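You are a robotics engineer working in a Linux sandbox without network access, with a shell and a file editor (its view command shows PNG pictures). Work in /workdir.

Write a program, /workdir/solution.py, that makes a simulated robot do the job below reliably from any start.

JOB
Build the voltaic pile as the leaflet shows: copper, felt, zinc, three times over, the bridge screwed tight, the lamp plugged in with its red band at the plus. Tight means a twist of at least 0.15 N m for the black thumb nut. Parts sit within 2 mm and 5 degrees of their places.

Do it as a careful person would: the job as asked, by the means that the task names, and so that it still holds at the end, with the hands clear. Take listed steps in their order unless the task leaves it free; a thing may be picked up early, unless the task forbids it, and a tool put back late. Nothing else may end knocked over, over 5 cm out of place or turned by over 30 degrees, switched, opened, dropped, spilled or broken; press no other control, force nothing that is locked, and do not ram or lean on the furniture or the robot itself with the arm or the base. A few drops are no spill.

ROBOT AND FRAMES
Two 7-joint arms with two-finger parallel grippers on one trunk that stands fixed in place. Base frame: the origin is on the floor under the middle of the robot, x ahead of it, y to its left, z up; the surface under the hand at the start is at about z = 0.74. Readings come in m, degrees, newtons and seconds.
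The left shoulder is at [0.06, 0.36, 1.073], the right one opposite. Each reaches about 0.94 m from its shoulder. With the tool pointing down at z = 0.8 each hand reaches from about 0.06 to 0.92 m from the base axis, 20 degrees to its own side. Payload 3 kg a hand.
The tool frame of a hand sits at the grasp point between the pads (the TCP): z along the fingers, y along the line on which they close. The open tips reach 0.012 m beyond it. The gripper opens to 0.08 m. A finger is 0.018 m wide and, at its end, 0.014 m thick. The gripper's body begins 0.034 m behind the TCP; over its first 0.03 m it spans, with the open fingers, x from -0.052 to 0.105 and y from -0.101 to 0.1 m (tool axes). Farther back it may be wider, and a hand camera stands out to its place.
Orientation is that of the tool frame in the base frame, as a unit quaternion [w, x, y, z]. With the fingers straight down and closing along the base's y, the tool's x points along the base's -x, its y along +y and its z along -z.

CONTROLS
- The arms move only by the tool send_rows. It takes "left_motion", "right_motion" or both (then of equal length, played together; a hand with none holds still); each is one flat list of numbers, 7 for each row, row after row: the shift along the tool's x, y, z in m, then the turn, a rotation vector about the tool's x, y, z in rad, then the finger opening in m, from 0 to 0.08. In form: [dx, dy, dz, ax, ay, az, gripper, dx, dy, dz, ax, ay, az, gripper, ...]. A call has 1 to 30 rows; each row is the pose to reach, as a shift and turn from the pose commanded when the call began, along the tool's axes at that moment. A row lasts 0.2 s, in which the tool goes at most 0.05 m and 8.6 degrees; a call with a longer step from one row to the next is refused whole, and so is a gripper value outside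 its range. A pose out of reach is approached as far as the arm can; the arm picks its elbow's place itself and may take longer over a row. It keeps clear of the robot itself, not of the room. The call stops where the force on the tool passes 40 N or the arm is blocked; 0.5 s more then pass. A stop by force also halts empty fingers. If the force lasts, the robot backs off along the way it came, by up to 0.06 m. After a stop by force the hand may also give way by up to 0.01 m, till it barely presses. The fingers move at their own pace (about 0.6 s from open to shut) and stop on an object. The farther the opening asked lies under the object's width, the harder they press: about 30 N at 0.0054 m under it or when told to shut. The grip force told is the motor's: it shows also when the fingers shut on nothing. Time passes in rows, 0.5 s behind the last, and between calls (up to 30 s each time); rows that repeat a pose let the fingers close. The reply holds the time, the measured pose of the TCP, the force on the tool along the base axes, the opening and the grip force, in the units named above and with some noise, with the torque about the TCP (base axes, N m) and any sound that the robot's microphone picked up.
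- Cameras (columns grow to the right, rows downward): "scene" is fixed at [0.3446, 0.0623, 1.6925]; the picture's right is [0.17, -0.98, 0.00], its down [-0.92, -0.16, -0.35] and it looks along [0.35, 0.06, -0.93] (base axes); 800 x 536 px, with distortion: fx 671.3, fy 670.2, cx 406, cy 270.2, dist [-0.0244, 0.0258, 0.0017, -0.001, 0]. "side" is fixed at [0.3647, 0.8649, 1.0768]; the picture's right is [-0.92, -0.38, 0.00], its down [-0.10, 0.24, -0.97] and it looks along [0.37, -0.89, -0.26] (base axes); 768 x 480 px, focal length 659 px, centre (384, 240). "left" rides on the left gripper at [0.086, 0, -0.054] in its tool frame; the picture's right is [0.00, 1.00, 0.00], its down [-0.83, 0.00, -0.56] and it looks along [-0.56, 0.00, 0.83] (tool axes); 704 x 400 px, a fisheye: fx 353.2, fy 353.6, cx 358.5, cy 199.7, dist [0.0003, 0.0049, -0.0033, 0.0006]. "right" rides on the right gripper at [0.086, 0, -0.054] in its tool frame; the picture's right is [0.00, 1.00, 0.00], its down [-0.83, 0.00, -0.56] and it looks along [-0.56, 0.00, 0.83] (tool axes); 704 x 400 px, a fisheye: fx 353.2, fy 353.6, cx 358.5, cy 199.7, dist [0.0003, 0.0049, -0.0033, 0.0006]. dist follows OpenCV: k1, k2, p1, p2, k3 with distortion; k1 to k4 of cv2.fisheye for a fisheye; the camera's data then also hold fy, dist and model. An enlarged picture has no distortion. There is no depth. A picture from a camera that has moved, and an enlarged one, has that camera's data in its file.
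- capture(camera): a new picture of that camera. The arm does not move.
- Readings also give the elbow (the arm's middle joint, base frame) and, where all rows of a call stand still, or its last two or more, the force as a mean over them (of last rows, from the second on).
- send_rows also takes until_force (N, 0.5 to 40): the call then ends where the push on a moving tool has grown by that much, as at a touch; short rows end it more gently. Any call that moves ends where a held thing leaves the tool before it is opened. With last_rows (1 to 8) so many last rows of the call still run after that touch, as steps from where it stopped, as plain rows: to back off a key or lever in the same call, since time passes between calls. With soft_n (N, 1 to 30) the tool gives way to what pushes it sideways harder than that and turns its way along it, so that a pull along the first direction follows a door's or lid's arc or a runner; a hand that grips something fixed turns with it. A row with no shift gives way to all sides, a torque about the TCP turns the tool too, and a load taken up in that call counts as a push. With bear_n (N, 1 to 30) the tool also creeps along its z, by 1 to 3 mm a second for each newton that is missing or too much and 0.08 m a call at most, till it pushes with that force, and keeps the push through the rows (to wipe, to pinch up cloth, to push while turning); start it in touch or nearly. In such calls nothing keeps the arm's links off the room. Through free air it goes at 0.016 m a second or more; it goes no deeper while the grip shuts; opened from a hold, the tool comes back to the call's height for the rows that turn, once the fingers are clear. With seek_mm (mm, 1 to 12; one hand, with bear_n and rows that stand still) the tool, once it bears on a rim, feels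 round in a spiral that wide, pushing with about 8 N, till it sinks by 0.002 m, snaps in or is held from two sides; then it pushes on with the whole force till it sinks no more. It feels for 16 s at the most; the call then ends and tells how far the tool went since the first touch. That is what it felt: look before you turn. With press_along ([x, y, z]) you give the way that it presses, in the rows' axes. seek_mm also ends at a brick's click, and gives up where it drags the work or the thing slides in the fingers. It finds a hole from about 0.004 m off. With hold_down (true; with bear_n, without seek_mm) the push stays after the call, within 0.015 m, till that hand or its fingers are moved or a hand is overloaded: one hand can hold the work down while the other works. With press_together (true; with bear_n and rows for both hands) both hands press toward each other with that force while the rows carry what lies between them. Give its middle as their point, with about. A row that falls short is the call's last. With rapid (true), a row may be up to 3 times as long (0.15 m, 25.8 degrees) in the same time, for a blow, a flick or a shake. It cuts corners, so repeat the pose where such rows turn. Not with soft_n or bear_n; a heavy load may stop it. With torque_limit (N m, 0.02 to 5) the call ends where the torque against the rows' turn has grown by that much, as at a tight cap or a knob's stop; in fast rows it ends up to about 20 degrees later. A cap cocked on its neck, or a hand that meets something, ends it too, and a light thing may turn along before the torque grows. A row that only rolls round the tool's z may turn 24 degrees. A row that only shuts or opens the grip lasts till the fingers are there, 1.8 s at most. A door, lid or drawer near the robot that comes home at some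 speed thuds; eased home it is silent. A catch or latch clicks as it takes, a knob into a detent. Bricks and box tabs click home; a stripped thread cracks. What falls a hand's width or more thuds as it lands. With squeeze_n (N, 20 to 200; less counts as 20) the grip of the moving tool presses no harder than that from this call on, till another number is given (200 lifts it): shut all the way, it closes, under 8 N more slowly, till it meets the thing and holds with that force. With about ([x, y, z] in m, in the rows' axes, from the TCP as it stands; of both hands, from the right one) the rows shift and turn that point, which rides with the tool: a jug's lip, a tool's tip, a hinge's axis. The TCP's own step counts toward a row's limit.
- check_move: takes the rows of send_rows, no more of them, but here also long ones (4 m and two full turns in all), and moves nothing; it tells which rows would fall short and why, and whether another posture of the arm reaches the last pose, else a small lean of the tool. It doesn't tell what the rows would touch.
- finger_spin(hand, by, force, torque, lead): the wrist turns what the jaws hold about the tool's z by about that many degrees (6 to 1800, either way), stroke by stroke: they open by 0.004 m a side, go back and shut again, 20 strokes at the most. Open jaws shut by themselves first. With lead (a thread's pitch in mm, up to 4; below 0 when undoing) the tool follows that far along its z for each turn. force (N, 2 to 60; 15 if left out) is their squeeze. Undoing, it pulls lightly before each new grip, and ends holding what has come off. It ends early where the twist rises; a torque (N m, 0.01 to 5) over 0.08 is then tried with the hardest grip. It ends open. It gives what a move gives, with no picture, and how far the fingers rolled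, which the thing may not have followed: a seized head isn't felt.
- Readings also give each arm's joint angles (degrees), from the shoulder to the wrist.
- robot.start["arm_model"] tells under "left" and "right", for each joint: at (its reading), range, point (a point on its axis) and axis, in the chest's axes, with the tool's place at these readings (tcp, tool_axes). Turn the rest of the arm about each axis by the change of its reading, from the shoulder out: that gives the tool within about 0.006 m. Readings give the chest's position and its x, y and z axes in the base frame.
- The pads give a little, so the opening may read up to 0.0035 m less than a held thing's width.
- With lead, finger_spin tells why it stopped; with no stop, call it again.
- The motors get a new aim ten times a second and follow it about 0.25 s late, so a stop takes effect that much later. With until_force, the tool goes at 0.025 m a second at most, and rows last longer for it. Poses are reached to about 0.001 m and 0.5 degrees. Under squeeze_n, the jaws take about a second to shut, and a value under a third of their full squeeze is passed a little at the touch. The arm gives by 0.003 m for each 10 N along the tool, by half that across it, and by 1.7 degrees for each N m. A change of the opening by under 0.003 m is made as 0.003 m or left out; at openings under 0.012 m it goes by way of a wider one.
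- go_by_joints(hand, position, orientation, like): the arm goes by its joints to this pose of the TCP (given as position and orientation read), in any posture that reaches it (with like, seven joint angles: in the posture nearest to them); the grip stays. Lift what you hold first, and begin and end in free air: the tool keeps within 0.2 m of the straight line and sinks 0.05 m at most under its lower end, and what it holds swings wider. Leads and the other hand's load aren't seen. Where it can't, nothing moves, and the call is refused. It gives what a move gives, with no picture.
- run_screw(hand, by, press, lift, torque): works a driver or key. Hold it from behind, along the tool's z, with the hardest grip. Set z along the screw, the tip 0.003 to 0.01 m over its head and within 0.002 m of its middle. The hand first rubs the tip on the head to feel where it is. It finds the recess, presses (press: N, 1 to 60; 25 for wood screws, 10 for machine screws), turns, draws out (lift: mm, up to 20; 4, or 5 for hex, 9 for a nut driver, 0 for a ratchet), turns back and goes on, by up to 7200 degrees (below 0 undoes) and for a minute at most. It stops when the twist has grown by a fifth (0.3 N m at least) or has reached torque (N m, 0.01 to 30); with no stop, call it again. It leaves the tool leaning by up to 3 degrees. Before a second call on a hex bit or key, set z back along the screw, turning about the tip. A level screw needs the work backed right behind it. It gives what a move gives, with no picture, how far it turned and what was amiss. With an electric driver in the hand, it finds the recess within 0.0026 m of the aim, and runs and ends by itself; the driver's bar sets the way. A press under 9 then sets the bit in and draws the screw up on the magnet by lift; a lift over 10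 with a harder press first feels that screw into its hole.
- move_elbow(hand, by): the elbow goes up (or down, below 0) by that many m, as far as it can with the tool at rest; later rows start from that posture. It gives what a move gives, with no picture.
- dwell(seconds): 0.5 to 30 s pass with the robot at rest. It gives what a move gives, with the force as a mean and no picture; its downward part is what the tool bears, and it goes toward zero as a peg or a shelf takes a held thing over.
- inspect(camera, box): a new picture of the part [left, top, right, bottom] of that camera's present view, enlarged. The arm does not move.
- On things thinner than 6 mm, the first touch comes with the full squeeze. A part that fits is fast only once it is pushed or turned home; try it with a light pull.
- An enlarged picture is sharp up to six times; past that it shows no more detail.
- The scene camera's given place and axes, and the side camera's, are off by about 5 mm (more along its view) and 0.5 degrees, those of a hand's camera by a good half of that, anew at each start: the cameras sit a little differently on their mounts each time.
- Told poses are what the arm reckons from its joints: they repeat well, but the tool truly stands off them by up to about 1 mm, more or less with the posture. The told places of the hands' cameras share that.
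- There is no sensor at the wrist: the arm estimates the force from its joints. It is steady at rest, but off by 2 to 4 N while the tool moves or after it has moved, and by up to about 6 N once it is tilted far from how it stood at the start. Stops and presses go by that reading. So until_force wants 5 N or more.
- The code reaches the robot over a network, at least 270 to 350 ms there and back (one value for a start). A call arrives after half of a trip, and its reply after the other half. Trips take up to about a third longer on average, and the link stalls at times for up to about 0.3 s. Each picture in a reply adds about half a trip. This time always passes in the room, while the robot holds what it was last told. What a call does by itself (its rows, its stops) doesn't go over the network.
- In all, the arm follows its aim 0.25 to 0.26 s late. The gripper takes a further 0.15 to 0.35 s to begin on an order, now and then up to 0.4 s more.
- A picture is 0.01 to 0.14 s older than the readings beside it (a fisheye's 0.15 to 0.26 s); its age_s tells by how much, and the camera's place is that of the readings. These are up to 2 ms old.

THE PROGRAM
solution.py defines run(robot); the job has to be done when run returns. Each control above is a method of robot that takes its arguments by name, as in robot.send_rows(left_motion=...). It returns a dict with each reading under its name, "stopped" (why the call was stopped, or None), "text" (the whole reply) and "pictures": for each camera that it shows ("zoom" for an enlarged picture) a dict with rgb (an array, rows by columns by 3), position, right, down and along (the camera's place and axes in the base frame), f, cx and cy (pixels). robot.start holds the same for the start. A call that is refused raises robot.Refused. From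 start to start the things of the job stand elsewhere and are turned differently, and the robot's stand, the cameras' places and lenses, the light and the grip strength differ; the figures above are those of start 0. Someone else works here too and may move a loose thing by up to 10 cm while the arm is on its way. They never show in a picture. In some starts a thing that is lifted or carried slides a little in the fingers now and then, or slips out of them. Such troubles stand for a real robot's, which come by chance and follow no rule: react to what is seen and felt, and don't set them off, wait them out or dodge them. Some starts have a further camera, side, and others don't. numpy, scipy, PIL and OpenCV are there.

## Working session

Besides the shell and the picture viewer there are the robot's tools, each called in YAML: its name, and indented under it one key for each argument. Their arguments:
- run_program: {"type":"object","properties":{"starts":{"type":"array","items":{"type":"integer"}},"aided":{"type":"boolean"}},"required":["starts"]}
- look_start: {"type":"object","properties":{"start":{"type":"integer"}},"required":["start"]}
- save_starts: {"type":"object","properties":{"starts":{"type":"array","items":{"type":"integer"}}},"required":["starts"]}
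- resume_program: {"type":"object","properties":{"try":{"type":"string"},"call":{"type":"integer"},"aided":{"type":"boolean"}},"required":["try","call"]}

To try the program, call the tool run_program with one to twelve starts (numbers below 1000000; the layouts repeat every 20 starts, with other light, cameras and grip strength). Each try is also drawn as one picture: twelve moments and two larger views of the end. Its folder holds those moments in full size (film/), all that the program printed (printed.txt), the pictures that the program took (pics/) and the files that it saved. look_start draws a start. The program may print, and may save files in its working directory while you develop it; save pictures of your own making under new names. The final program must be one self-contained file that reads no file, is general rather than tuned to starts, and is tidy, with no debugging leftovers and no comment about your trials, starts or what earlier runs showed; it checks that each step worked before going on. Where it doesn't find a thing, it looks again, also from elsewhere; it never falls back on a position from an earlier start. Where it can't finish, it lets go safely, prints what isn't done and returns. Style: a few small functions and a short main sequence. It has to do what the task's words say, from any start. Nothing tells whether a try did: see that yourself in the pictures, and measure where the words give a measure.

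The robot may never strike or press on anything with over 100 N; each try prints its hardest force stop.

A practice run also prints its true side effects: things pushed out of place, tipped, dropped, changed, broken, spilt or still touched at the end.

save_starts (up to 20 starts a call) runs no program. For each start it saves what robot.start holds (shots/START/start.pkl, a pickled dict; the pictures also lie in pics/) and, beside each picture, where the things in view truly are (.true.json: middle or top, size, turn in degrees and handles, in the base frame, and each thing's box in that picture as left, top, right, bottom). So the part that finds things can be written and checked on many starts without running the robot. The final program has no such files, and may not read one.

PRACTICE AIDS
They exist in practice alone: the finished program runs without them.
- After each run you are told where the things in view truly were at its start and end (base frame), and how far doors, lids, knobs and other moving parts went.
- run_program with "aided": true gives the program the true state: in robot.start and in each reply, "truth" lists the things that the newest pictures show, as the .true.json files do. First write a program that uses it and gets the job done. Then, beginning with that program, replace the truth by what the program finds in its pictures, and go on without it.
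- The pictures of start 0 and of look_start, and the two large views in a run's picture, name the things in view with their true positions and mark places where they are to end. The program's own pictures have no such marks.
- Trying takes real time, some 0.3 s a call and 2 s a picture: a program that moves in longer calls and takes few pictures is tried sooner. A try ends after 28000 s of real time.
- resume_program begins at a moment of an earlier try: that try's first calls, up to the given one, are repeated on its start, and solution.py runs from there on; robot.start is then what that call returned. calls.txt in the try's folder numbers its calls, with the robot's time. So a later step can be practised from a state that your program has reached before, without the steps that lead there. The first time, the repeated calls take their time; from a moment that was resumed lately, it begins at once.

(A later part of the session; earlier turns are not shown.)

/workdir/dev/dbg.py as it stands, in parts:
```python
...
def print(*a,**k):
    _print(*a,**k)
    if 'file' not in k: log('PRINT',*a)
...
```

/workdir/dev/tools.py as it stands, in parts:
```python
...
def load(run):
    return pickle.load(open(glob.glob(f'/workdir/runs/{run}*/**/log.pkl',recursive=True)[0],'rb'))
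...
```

View /workdir/v/a.png

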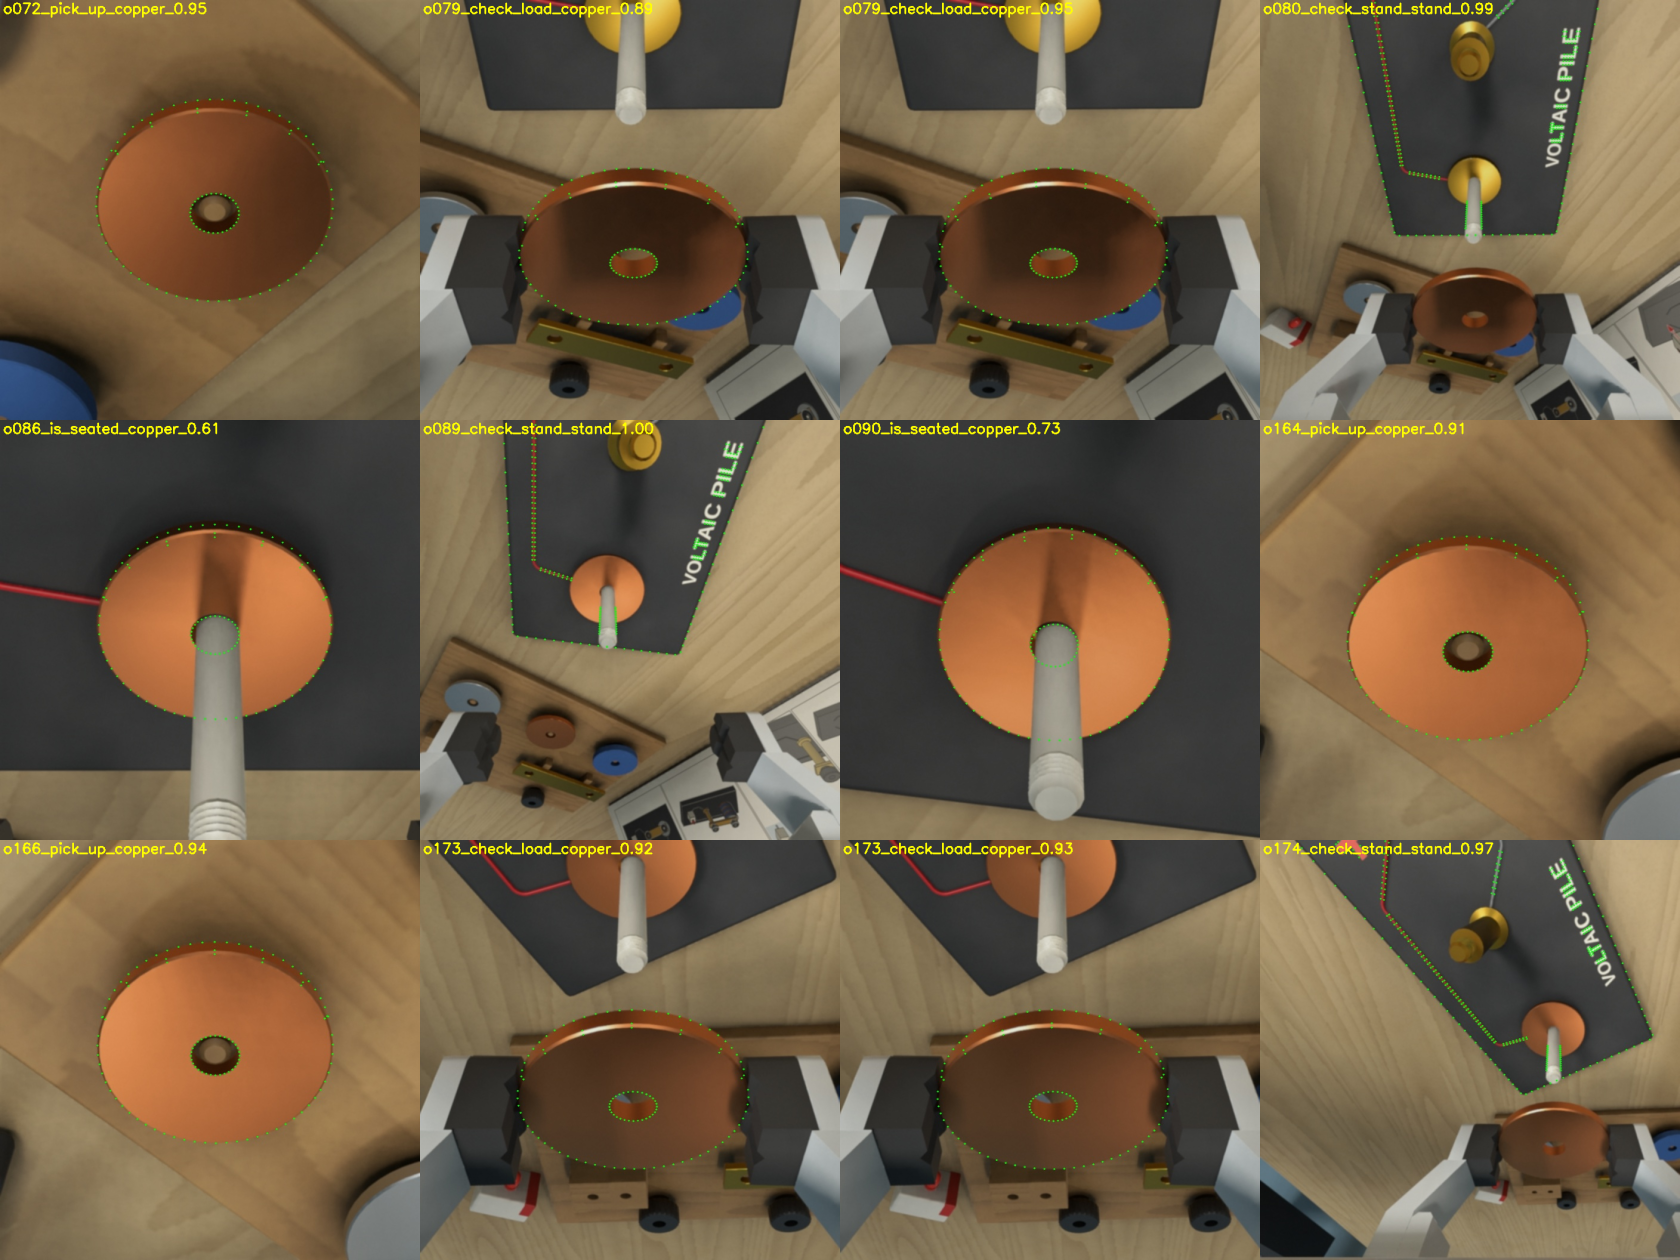

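View /workdir/runs/025_start0/film.png

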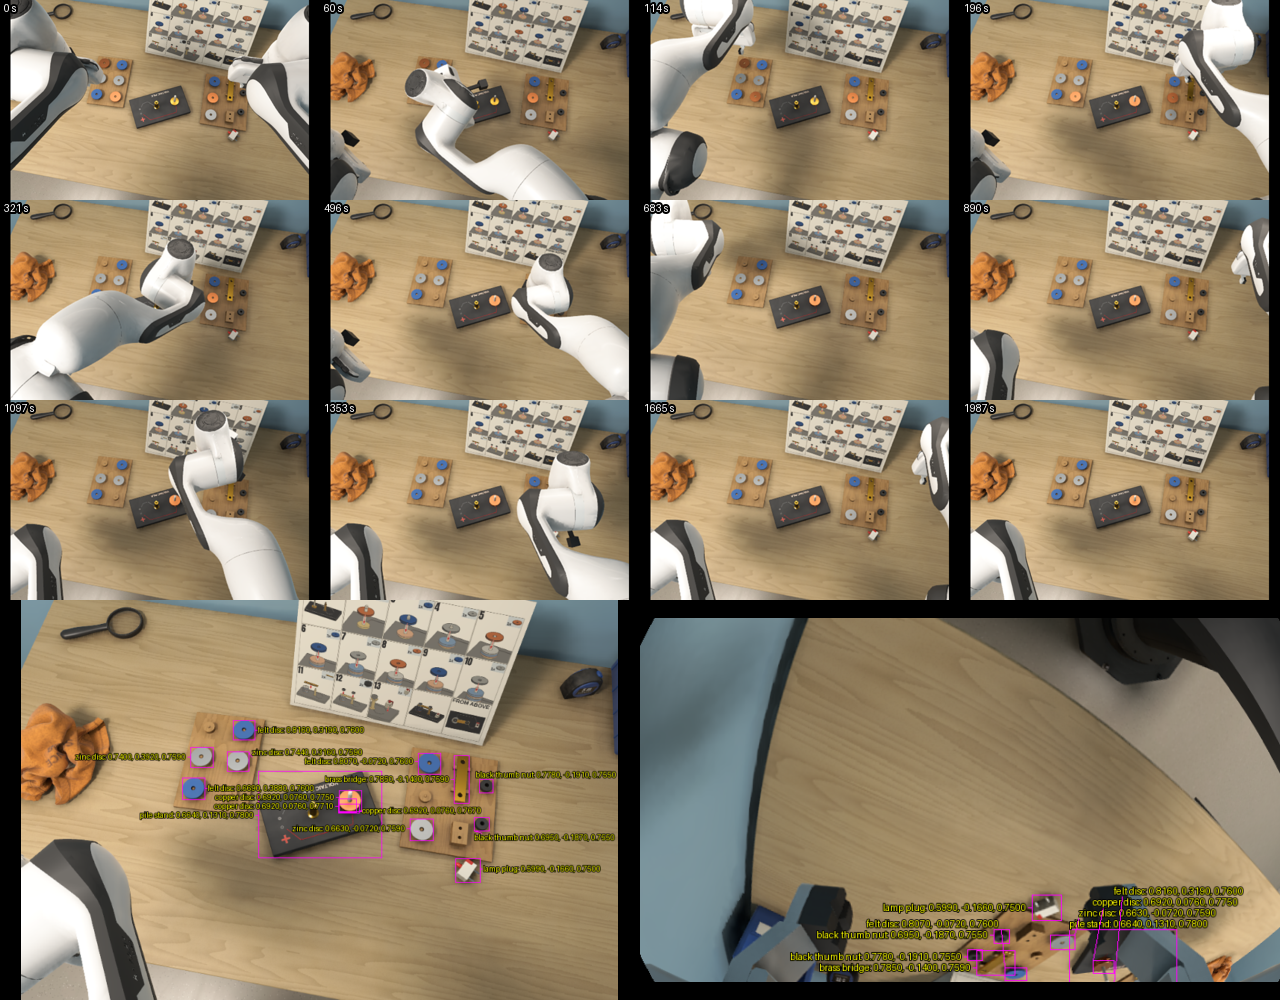

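```bash
cd /workdir; head -c 600 runs/025_start0/calls.txt; grep -n "^\[5[4-9].* [RL] " runs/025_start0/log.txt | cut -c1-150 | head -20; grep -c blocked runs/025_start0/log.txt; python3 - <<'E'
import pickle
s=pickle.load(open('shots/0/start.pkl','rb')); print(s['arm_model']['right'])
E
```

```text
1 3.6 s send_rows
2 6.4 s send_rows
3 6.7 s capture
4 9.6 s send_rows
5 9.9 s capture
6 10.6 s inspect
7 13.5 s send_rows
8 13.8 s inspect
9 17.3 s send_rows
10 17.6 s inspect
11 21.6 s send_rows
12 22.0 s inspect
13 25.7 s send_rows
14 26.0 s inspect
15 29.7 s send_rows
16 30.0 s inspect
17 34.6 s send_rows
18 37.6 s send_rows
19 38.0 s capture
20 41.2 s send_rows
21 41.6 s capture
22 42.3 s inspect
23 45.1 s send_rows
24 45.4 s inspect
25 48.9 s send_rows
26 49.2 s inspect
27 52.8 s send_rows
28 53.1 s inspect
29 56.3 s send_rows
30 56.7 s inspect
31 60.3 s send_rows
32 60.6 s inspect
33 66.36:[55 93s] R travel<watch [568.2  62.6 938.4] F [-1.5, 0.5, -0.9] o 80.0 0.1    
37:[57 100s] R travel<park [ 380.3 -439.7 1001.2] F [0.1, 0.1, -0.8] o 80.0 0.1    
38:[58 104s] L travel<watch [751.5 215.7 941.7] F [-1.4, -0.4, -0.9] o 80.0 0.1    
390:[541 1048s] R travel<watch [712.5  29.2 940.3] F [1.3, -0.6, -0.8] o 79.8 0.1    
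391:[543 1052s] R travel<watch [ 571.6 -125.5  938.9] F [-0.3, -0.3, 0.1] o 79.8 0.0    
394:[547 1058s] R travel<watch [566.7  62.4 938.5] F [-1.0, -1.3, -0.2] o 79.8 0.0    
395:[549 1064s] R travel<watch [ 764.6 -318.7  940.3] F [0.2, -0.2, 0.6] o 79.8 0.0    
397:[552 1068s] R travel<watch [ 575.3 -317.   939. ] F [0.1, -0.8, 0.6] o 79.8 0.1    
398:[554 1071s] R travel<park [ 409.2 -420.9  989.1] F [0.1, 0.3, 0.6] o 79.8 0.0  stopped in row 7 (right hand): the arm was blocked; the commanded p
399:[555 1073s] R travel<park [ 379.7 -440.3 1000.1] F [0.6, -0.1, 0.0] o 79.8 0.0    
400:[556 1077s] L travel<watch [751.6 214.9 939.1] F [-0.3, -2.1, -1.7] o 80.0 0.0    
401:[558 1081s] L travel<watch [574.7 209.8 938.1] F [-1.7, -2.3, -0.8] o 80.0 0.1    
402:[560 1086s] L travel<watch [765.4 401.5 938. ] F [-1.3, -1.9, -0.9] o 80.0 0.0    
403:[562 1090s] L travel<watch [575.3 402.8 937.5] F [0.3, -2.5, -0.8] o 80.0 0.0    
404:[564 1093s] L travel<park [ 380.7  439.9 1001.1] F [0.9, -2.0, -0.3] o 80.0 0.0    
405:[565 1097s] R travel<watch [763.  -38.4 937.7] F [-1.0, -0.2, 0.2] o 79.8 0.0    
408:[569 1102s] R travel<watch [643.2 -18.  939.5] F [0.7, -0.8, 0.1] o 79.8 0.2    
409:[571 1108s] R travel<watch [ 794.4 -207.7  940.2] F [-0.3, -0.1, 0.3] o 79.8 0.0    
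411:[574 1113s] R travel<watch [ 651.5 -202.3  938.9] F [-1.7, -0.3, 0.1] o 79.8 0.0    
413:[577 1118s] R travel<watch [373.5 -14.5 940.3] F [0.5, 0.5, -0.3] o 79.8 0.1    
39
{'at': [15.96, 13.28, 3.97, 99.04, -1.03, 67.72, 20.18], 'range': [[-164.0, 164.0], [-99.0, 99.0], [-164.0, 164.0], [6.0, 174.0], [-164.0, 164.0], [-33.0, 179.0], [-209.0, 119.0]], 'point': [[0.06, -0.36, 0.0], [0.06, -0.36, 0.0], [0.1298, -0.34, 0.3075], [0.2052, -0.3125, 0.2886], [0.5686, -0.1804, 0.2193], [0.5686, -0.1804, 0.2193], [0.6512, -0.15, 0.1123]], 'axis': [[0.0, 0.0, 1.0], [-0.275, 0.9614, 0.0], [0.2209, 0.0632, 0.9732], [-0.3391, 0.9406, 0.0159], [0.8684, 0.3195, -0.3792], [-0.3455, 0.9384, -0.0007], [0.0002, -0.0007, -1.0]], 'slides': [False, False, False, False, False, False, False], 'tcp': [0.6512, -0.1501, 0.0123], 'tool_axes': [[-1.0, -0.0006, -0.0002], [-0.0006, 1.0, -0.0007], [0.0002, -0.0007, -1.0]]}
```

```bash
cd /workdir/dev; wc -l p*.py dbg.py mk.sh tools.py; cat mk.sh; cat p1_geometry.py p2_models.py
```

```text
    94 p1_geometry.py
   189 p2_models.py
   191 p3_vision.py
   189 p4_arm.py
   247 p5_bench.py
   244 p6_job.py
  1154 prog.py
    18 px.py
    54 dbg.py
     4 mk.sh
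    54 tools.py
  2438 total
#!/bin/bash
cd /workdir/dev; cat p[1-9]_*.py > prog.py
if [ -n "$1" ]; then cat prog.py "$@" > ../solution.py; fi
cd ..; python3 -B -c "import solution" && python3 -m pyflakes solution.py 2>/dev/null | head; echo built
"""Builds the voltaic pile: nine discs, the bridge, two thumb nuts and the lamp plug.

Everything is found with the hand cameras, by fitting small models of the parts to the pictures.
Poses are 4 x 4 matrices in metres; the models are written in millimetres.
"""
import re
from collections import Counter
from dataclasses import dataclass, field, replace
from itertools import product

import cv2
import numpy as np
from scipy.ndimage import maximum_filter
from scipy.optimize import least_squares
from scipy.spatial.transform import Rotation

MM = 0.001
TABLE = 0.74
TWIST = 0.25       # N m for the nuts, well over the 0.15 asked for
FELT_GRIP = 40     # mm; a harder grip would pinch the felt's hole
X, Y, Z = np.eye(3)
inv = np.linalg.inv


class Mishap(Exception):
    """A step didn't go as planned."""


# ---------------------------------------------------------------- poses

def pose(position=(0, 0, 0), rotation=np.eye(3)):
    T = np.eye(4)
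    T[:3, :3], T[:3, 3] = rotation, position
    return T


def shift(x=0, y=0, z=0):
    """A shift in millimetres."""
    return pose(np.array([x, y, z]) * MM)


def turn(axis, degrees):
    return pose(rotation=Rotation.from_euler(axis, degrees, degrees=True).as_matrix())


def nudge(T, steps, axes=np.eye(3)):
    """T shifted (mm) and turned (degrees) about its own origin; steps holds six numbers or rows of six."""
    steps = np.asarray(steps, float)
    out = np.tile(T, steps.shape[:-1] + (1, 1))
    out[..., :3, 3] += steps[..., :3] @ axes.T * MM
    out[..., :3, :3] = Rotation.from_rotvec(steps[..., 3:] @ axes.T, degrees=True).as_matrix() @ T[:3, :3]
    return out


def difference(A, B):
    """The nudge that takes pose A to pose B."""
    return np.r_[(B[:3, 3] - A[:3, 3]) / MM, Rotation.from_matrix(B[:3, :3] @ A[:3, :3].T).as_rotvec(degrees=True)]


def carry(T, points):
    """Points moved by a pose, or by each of a stack of poses."""
    return points @ np.swapaxes(T[..., :3, :3], -1, -2) + T[..., None, :3, 3]


def unit(v):
    return v / (np.linalg.norm(v, axis=-1, keepdims=True) + 1e-12)


def angle(a, b):
    return np.degrees(np.arccos(np.clip(np.sum(a * b, -1), -1, 1)))


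def gap(A, B):
    """How far two poses differ, in mm and in degrees."""
    return np.linalg.norm(difference(A, B).reshape(2, 3), axis=1)


def apart(A, B):
    """The level distance between two poses, in mm."""
    return np.hypot(*(A[:2, 3] - B[:2, 3])) / MM


def heading(T):
    """The turn about the vertical, told by the pose's y axis."""
    return np.degrees(np.arctan2(-T[..., 0, 1], T[..., 1, 1]))


def levelled(T, within=180):
    """T with its steepest axis set upright, if that takes less than so many degrees."""
    axis = T[:3, np.argmax(abs(T[2, :3]))]
    axis = axis * np.sign(axis[2])
    return nudge(T, [0, 0, 0, *unit(np.cross(axis, Z)) * angle(axis, Z)]) if angle(axis, Z) < within else T


# ---------------------------------------------------------------- models of the things
# An edge row: point, tangent, a normal that must face the camera, one that must face away,
# the colour by which the inside differs (zero: any), and an outward offset for rounded edges.
# A paint row: point, normal, area and colour class.

ANY, LIGHTER, REDDER = np.zeros(3), np.ones(3) / 1.7, np.array([0.8, -0.4, -0.4])
DARK, PALE, BLUE, COPPER, BRASS, RED = range(6)
FACES = (X, -X, Y, -Y, Z, -Z)

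POST_X, STUD_X, SOCKET_X = -62, 12, 78   # along the stand, whose origin is the middle of its top
PLATE_TOP, POST_TOP = 4.5, 59
STAND_TOP, BOARD_TOP, PEG_TOP, HOLDER_TOP = 20, 8, 16.5, 25.5   # over the table
PIN = 14


def line(a, b, colour=ANY, radius=0, front=ANY, back=ANY, step=1.5):
    a, b = np.array(a, float), np.array(b, float)
    n = max(2, int(np.linalg.norm(b - a) / step))
    points = a + (b - a) * (np.arange(n)[:, None] + 0.5) / n
    return np.hstack([points * MM, np.tile([*unit(b - a), *front, *back, *colour, radius * MM], (n, 1))])


def rod(a, b, radius, colour=ANY, step=1.5):
    return np.vstack([line(a, b, colour, radius, step=step), line(b, a, colour, radius, step=step)])


def ring(centre, radius, colour=ANY, n=32, side=None, round_by=0):
    """A level circle; side may limit it to its "near" or "far" half."""
    a = np.arange(n) * 2 * np.pi / n
    out = np.column_stack([np.cos(a), np.sin(a), 0 * a])
    return np.hstack([(centre + radius * out) * MM, np.cross(Z, out), out * (side == "near"), out * (side == "far"),
                      np.tile([*colour, round_by * MM], (n, 1))])


def rectangle(x, y, z, colour=ANY, step=2, far_side=False):
    corners = np.array([(-x, -y, z), (x, -y, z), (x, y, z), (-x, y, z), (-x, -y, z)])
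    return np.vstack([line(a, b, colour, back=np.cross(unit(b - a), Z) * far_side, step=step)
                      for a, b in zip(corners, corners[1:])])


def outline(middle, half, corner):
    """The edges of a box with rounded corners, each one visible where it is part of the outline."""
    edges = []
    for front, back in product(FACES, FACES):
        if np.cross(front, back).any():
            centre = middle + (front + back) * np.subtract(half, corner)
            reach = np.cross(front, back) * np.subtract(half, 1.5)
            edges.append(line(centre - reach, centre + reach, ANY, corner, front, back))
    return np.vstack(edges)


def wire(corners, colour):
    points = np.array([(x, y, 0.6) for x, y in corners])
    return np.vstack([rod(a + 3 * unit(b - a), b - 3 * unit(b - a), 0.7, colour, 2.5)
                      for a, b in zip(points, points[1:])])


def patch(centre, u, v, colour, step=4.0, weight=1):
    """A painted rectangle with the half sides u and v; it faces along u x v."""
    nu, nv = (max(1, round(2 * np.linalg.norm(side) / step)) for side in (u, v))
    normal = np.cross(u, v)
    return np.array([[*(centre + ((2 * i + 1) / nu - 1) * u + ((2 * j + 1) / nv - 1) * v) * MM, *unit(normal),
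                      weight * 4 * np.linalg.norm(normal) / (nu * nv), colour]
                     for i in range(nu) for j in range(nv)])


def round_patch(centre, inner, outer, colour, weight=1):
    rows = patch(np.array(centre, float), outer * X, outer * Y, colour, outer / 5, weight)
    radius = np.linalg.norm(rows[:, :3] / MM - centre, axis=1)
    return rows[(radius > inner) & (radius < outer)]


@dataclass
class Model:
    edges: np.ndarray
    paint: np.ndarray
    half: tuple                 # half the size of its body, mm
    seed: tuple                 # the colour class to look for, and half the width of that spot
    levels: tuple               # heights over the table at which its origin may rest
    symmetry: int = 360         # it is the same after a turn by so many degrees
    rests: tuple = (np.eye(4),)
    middle: np.ndarray = field(default_factory=lambda: np.zeros(3))

    def centre(self, T):
        return T[:3, :3] @ self.middle * MM + T[:3, 3]

    def overlap(self, A, B):
        return np.linalg.norm(self.centre(A) - self.centre(B)) < 1.6 * min(self.half[:2]) * MM

    def squashed(self, width):
        """A soft thing as it looks between jaws that are so far apart."""
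        edges = self.edges.copy()
        edges[:, 1] *= width / (2 * self.half[1])
        return replace(self, edges=edges)


def disc_model(colour, thickness):
    rim = (thickness - 0.5) * Z
    edges = np.vstack([ring(rim, 21.5, n=64, side="far", round_by=0.45),
                       ring(0.5 * Z, 21.5, n=64, side="near", round_by=0.45),
                       ring(thickness * Z, 21.5, n=16, side="near"), ring(rim, 22, n=16, side="near"),
                       ring(thickness * Z, 4.53)])
    return Model(edges, round_patch(thickness * Z, 5, 22, colour), (22, 22, thickness / 2), (colour, 21),
                 (PEG_TOP, 0, BOARD_TOP, STAND_TOP), 1, middle=thickness / 2 * Z)


def nut_model():
    edges = np.vstack([ring(14 * Z, 12, n=48), ring(14 * Z, 4.35, -LIGHTER, 40), ring(4.4 * Z, 12.5, n=24, side="near")])
    paint = np.vstack([round_patch(14 * Z, 0, 12, DARK)] + [
        patch(12 * out + 9 * Z, 4.7 * np.cross(Z, out), 4.5 * Z, DARK)
        for out in (turn("z", a)[:3, 0] for a in range(0, 360, 45))])
    return Model(edges, paint, (12.5, 12.5, 7), (DARK, 13), (BOARD_TOP, 0, STAND_TOP), 1, middle=7 * Z)


def bridge_model():
    edges = np.vstack([outline(2 * Z, (51, 11, 2), 0.5), rectangle(50.8, 10.8, 3.8, step=4),
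                       ring((-37, 0, 4), 4.7), ring((37, 0, 4), 4.7)])
    paint = patch(4 * Z, 51 * X, 11 * Y, BRASS)
    paint = paint[np.hypot(abs(paint[:, 0]) - 37 * MM, paint[:, 1]) > 5 * MM]
    return Model(edges, paint, (51, 11, 2), (BRASS, 25), (PEG_TOP, 0, BOARD_TOP, STAND_TOP), 180, middle=2 * Z)


def plug_model():
    """The origin lies between the roots of the pins, z points to the lamp and y to the red band."""
    def banded(rows):
        return (rows[:, 1] > 10.9 * MM) & (rows[:, 2] > 8.3 * MM)

    half, middle = np.array([10.45, 18, 11]), 11 * Z
    body, band = outline(middle, half, 1.15), outline(middle, half, 0.4)
    edges = [body[~banded(body)], band[banded(band)], rod(24.5 * Z, 29 * Z, 4, REDDER, 1),
             line((-9, 10.9, 22), (9, 10.9, 22), REDDER, front=Z), line((9, 18, 8.3), (-9, 18, 8.3), REDDER, front=Y)]
    for s in (1, -1):
        edges += [rod((0, 9.5 * s, -6), (0, 9.5 * s, -12), 2, step=0.7),
                  line(*[(10.45 * s, 10.9, 21), (10.45 * s, 10.9, 9.5)][::s], REDDER, front=s * X, step=1),
                  line(*[(10.45 * s, 11.5, 8.3), (10.45 * s, 17, 8.3)][::s], REDDER, front=s * X, step=1)]
    paint = np.vstack([patch(middle + face * half, np.roll(face, 1) * half, np.cross(face, np.roll(face, 1)) * half,
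                             PALE, 4.5) for face in FACES])
    paint[banded(paint), 6:] = paint[banded(paint), 6:] * [2, 0] + [0, RED]
    lamp = [patch(28 * Z + 3 * out, 3 * np.cross(Z, out), 4 * Z, RED, weight=2) for out in FACES[:4]]
    lying = [shift(-11 * s, 0, 10.45) @ turn("y", 90 * s) for s in (1, -1)]
    lying += [shift(0, 11 * s, 18) @ turn("x", 90 * s) for s in (1, -1)]
    return Model(np.vstack(edges), np.vstack([paint, *lamp]), tuple(half), (RED, 6),
                 (0, BOARD_TOP, STAND_TOP), 360, tuple(lying), middle)


def stand_model():
    edges = [wire([(-61.1, 18.3), (-55.6, 45), (50, 45), (70.2, 15.7)], REDDER),
             wire([(21.9, -9), (40.1, -30), (60, -28), (70.4, -15.6)], LIGHTER),
             rectangle(109.65, 59.7, -2.5, -LIGHTER, 6, far_side=True),
             rod((POST_X, 0, 25), (POST_X, 0, 52), 4, step=2)]
    edges += [ring((SOCKET_X, y, 0), 3.17, LIGHTER, 16) for y in (-9.5, 9.5)]
    edges += [rod((77.65, 34.5, 0) + 3 * arm, (77.65, 34.5, 0) + 8 * arm, 2, REDDER) for arm in (X, Y, -X, -Y)]
    edges += [rod((x, -45.5, 0), (x, -51.5, 0), 0.85, LIGHTER) for x in (-36.4, -28.5, -16.7, -2.6, 4.8, 7.8, 14.4)]
    edges += [rod((a, y, 0), (b, y, 0), 0.7, LIGHTER) for a, b, y in (
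        (-35, -31.5, -51.5), (-31.5, -25.5, -45), (9, 12.5, -51.5), (15.5, 19.5, -51.5), (15.5, 19.5, -45))]
    top = patch(0 * Z, 110 * X, 60 * Y, DARK, 10)
    paint = [top[np.hypot(top[:, 0] - POST_X * MM, top[:, 1]) > 18 * MM],
             patch(np.array([78, 34.5, 0]), 2 * X, 8 * Y, RED, weight=10),
             patch(np.array([78, 34.5, 0]), 8 * X, 2 * Y, RED, weight=10),
             round_patch((POST_X, 0, PLATE_TOP), 5, 17, BRASS, 2)]
    return Model(np.vstack(edges), np.vstack(paint), (110, 60, 10), (DARK, 70), (STAND_TOP,), middle=-10 * Z)


def holder_model():
    """The wooden block that takes the plug's pins; the origin is the middle of its top."""
    edges = np.vstack([rectangle(14.9, 21.9, 0)] + [ring((0, y, 0), 3.27, -LIGHTER) for y in (-9.5, 9.5)])
    return Model(edges, None, (15, 22, 9), None, (HOLDER_TOP,), 180, middle=-9 * Z)


MODELS = {"copper": disc_model(COPPER, 4), "felt": disc_model(BLUE, 6), "zinc": disc_model(PALE, 4),
          "bridge": bridge_model(), "nut": nut_model(), "plug": plug_model(),
          "stand": stand_model(), "holder": holder_model()}


def block(x, y, z=0):
    return np.array(list(product((-x, x), (-y, y), (0, z)))) * MM


def drum(radius, z=0):
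    return np.array([(radius * np.cos(a), radius * np.sin(a), h) for a in np.arange(0, 6.2, 0.3) for h in (0, z)]) * MM


def solids(kind):
    """A part as sets of points that span its convex pieces."""
    x, y, z = MODELS[kind].half
    body = drum(x, 2 * z) if MODELS[kind].symmetry == 1 else block(x, y, 2 * z)
    return [body, block(2, 11.5, -PIN), drum(4, 33)] if kind == "plug" else [body]
```

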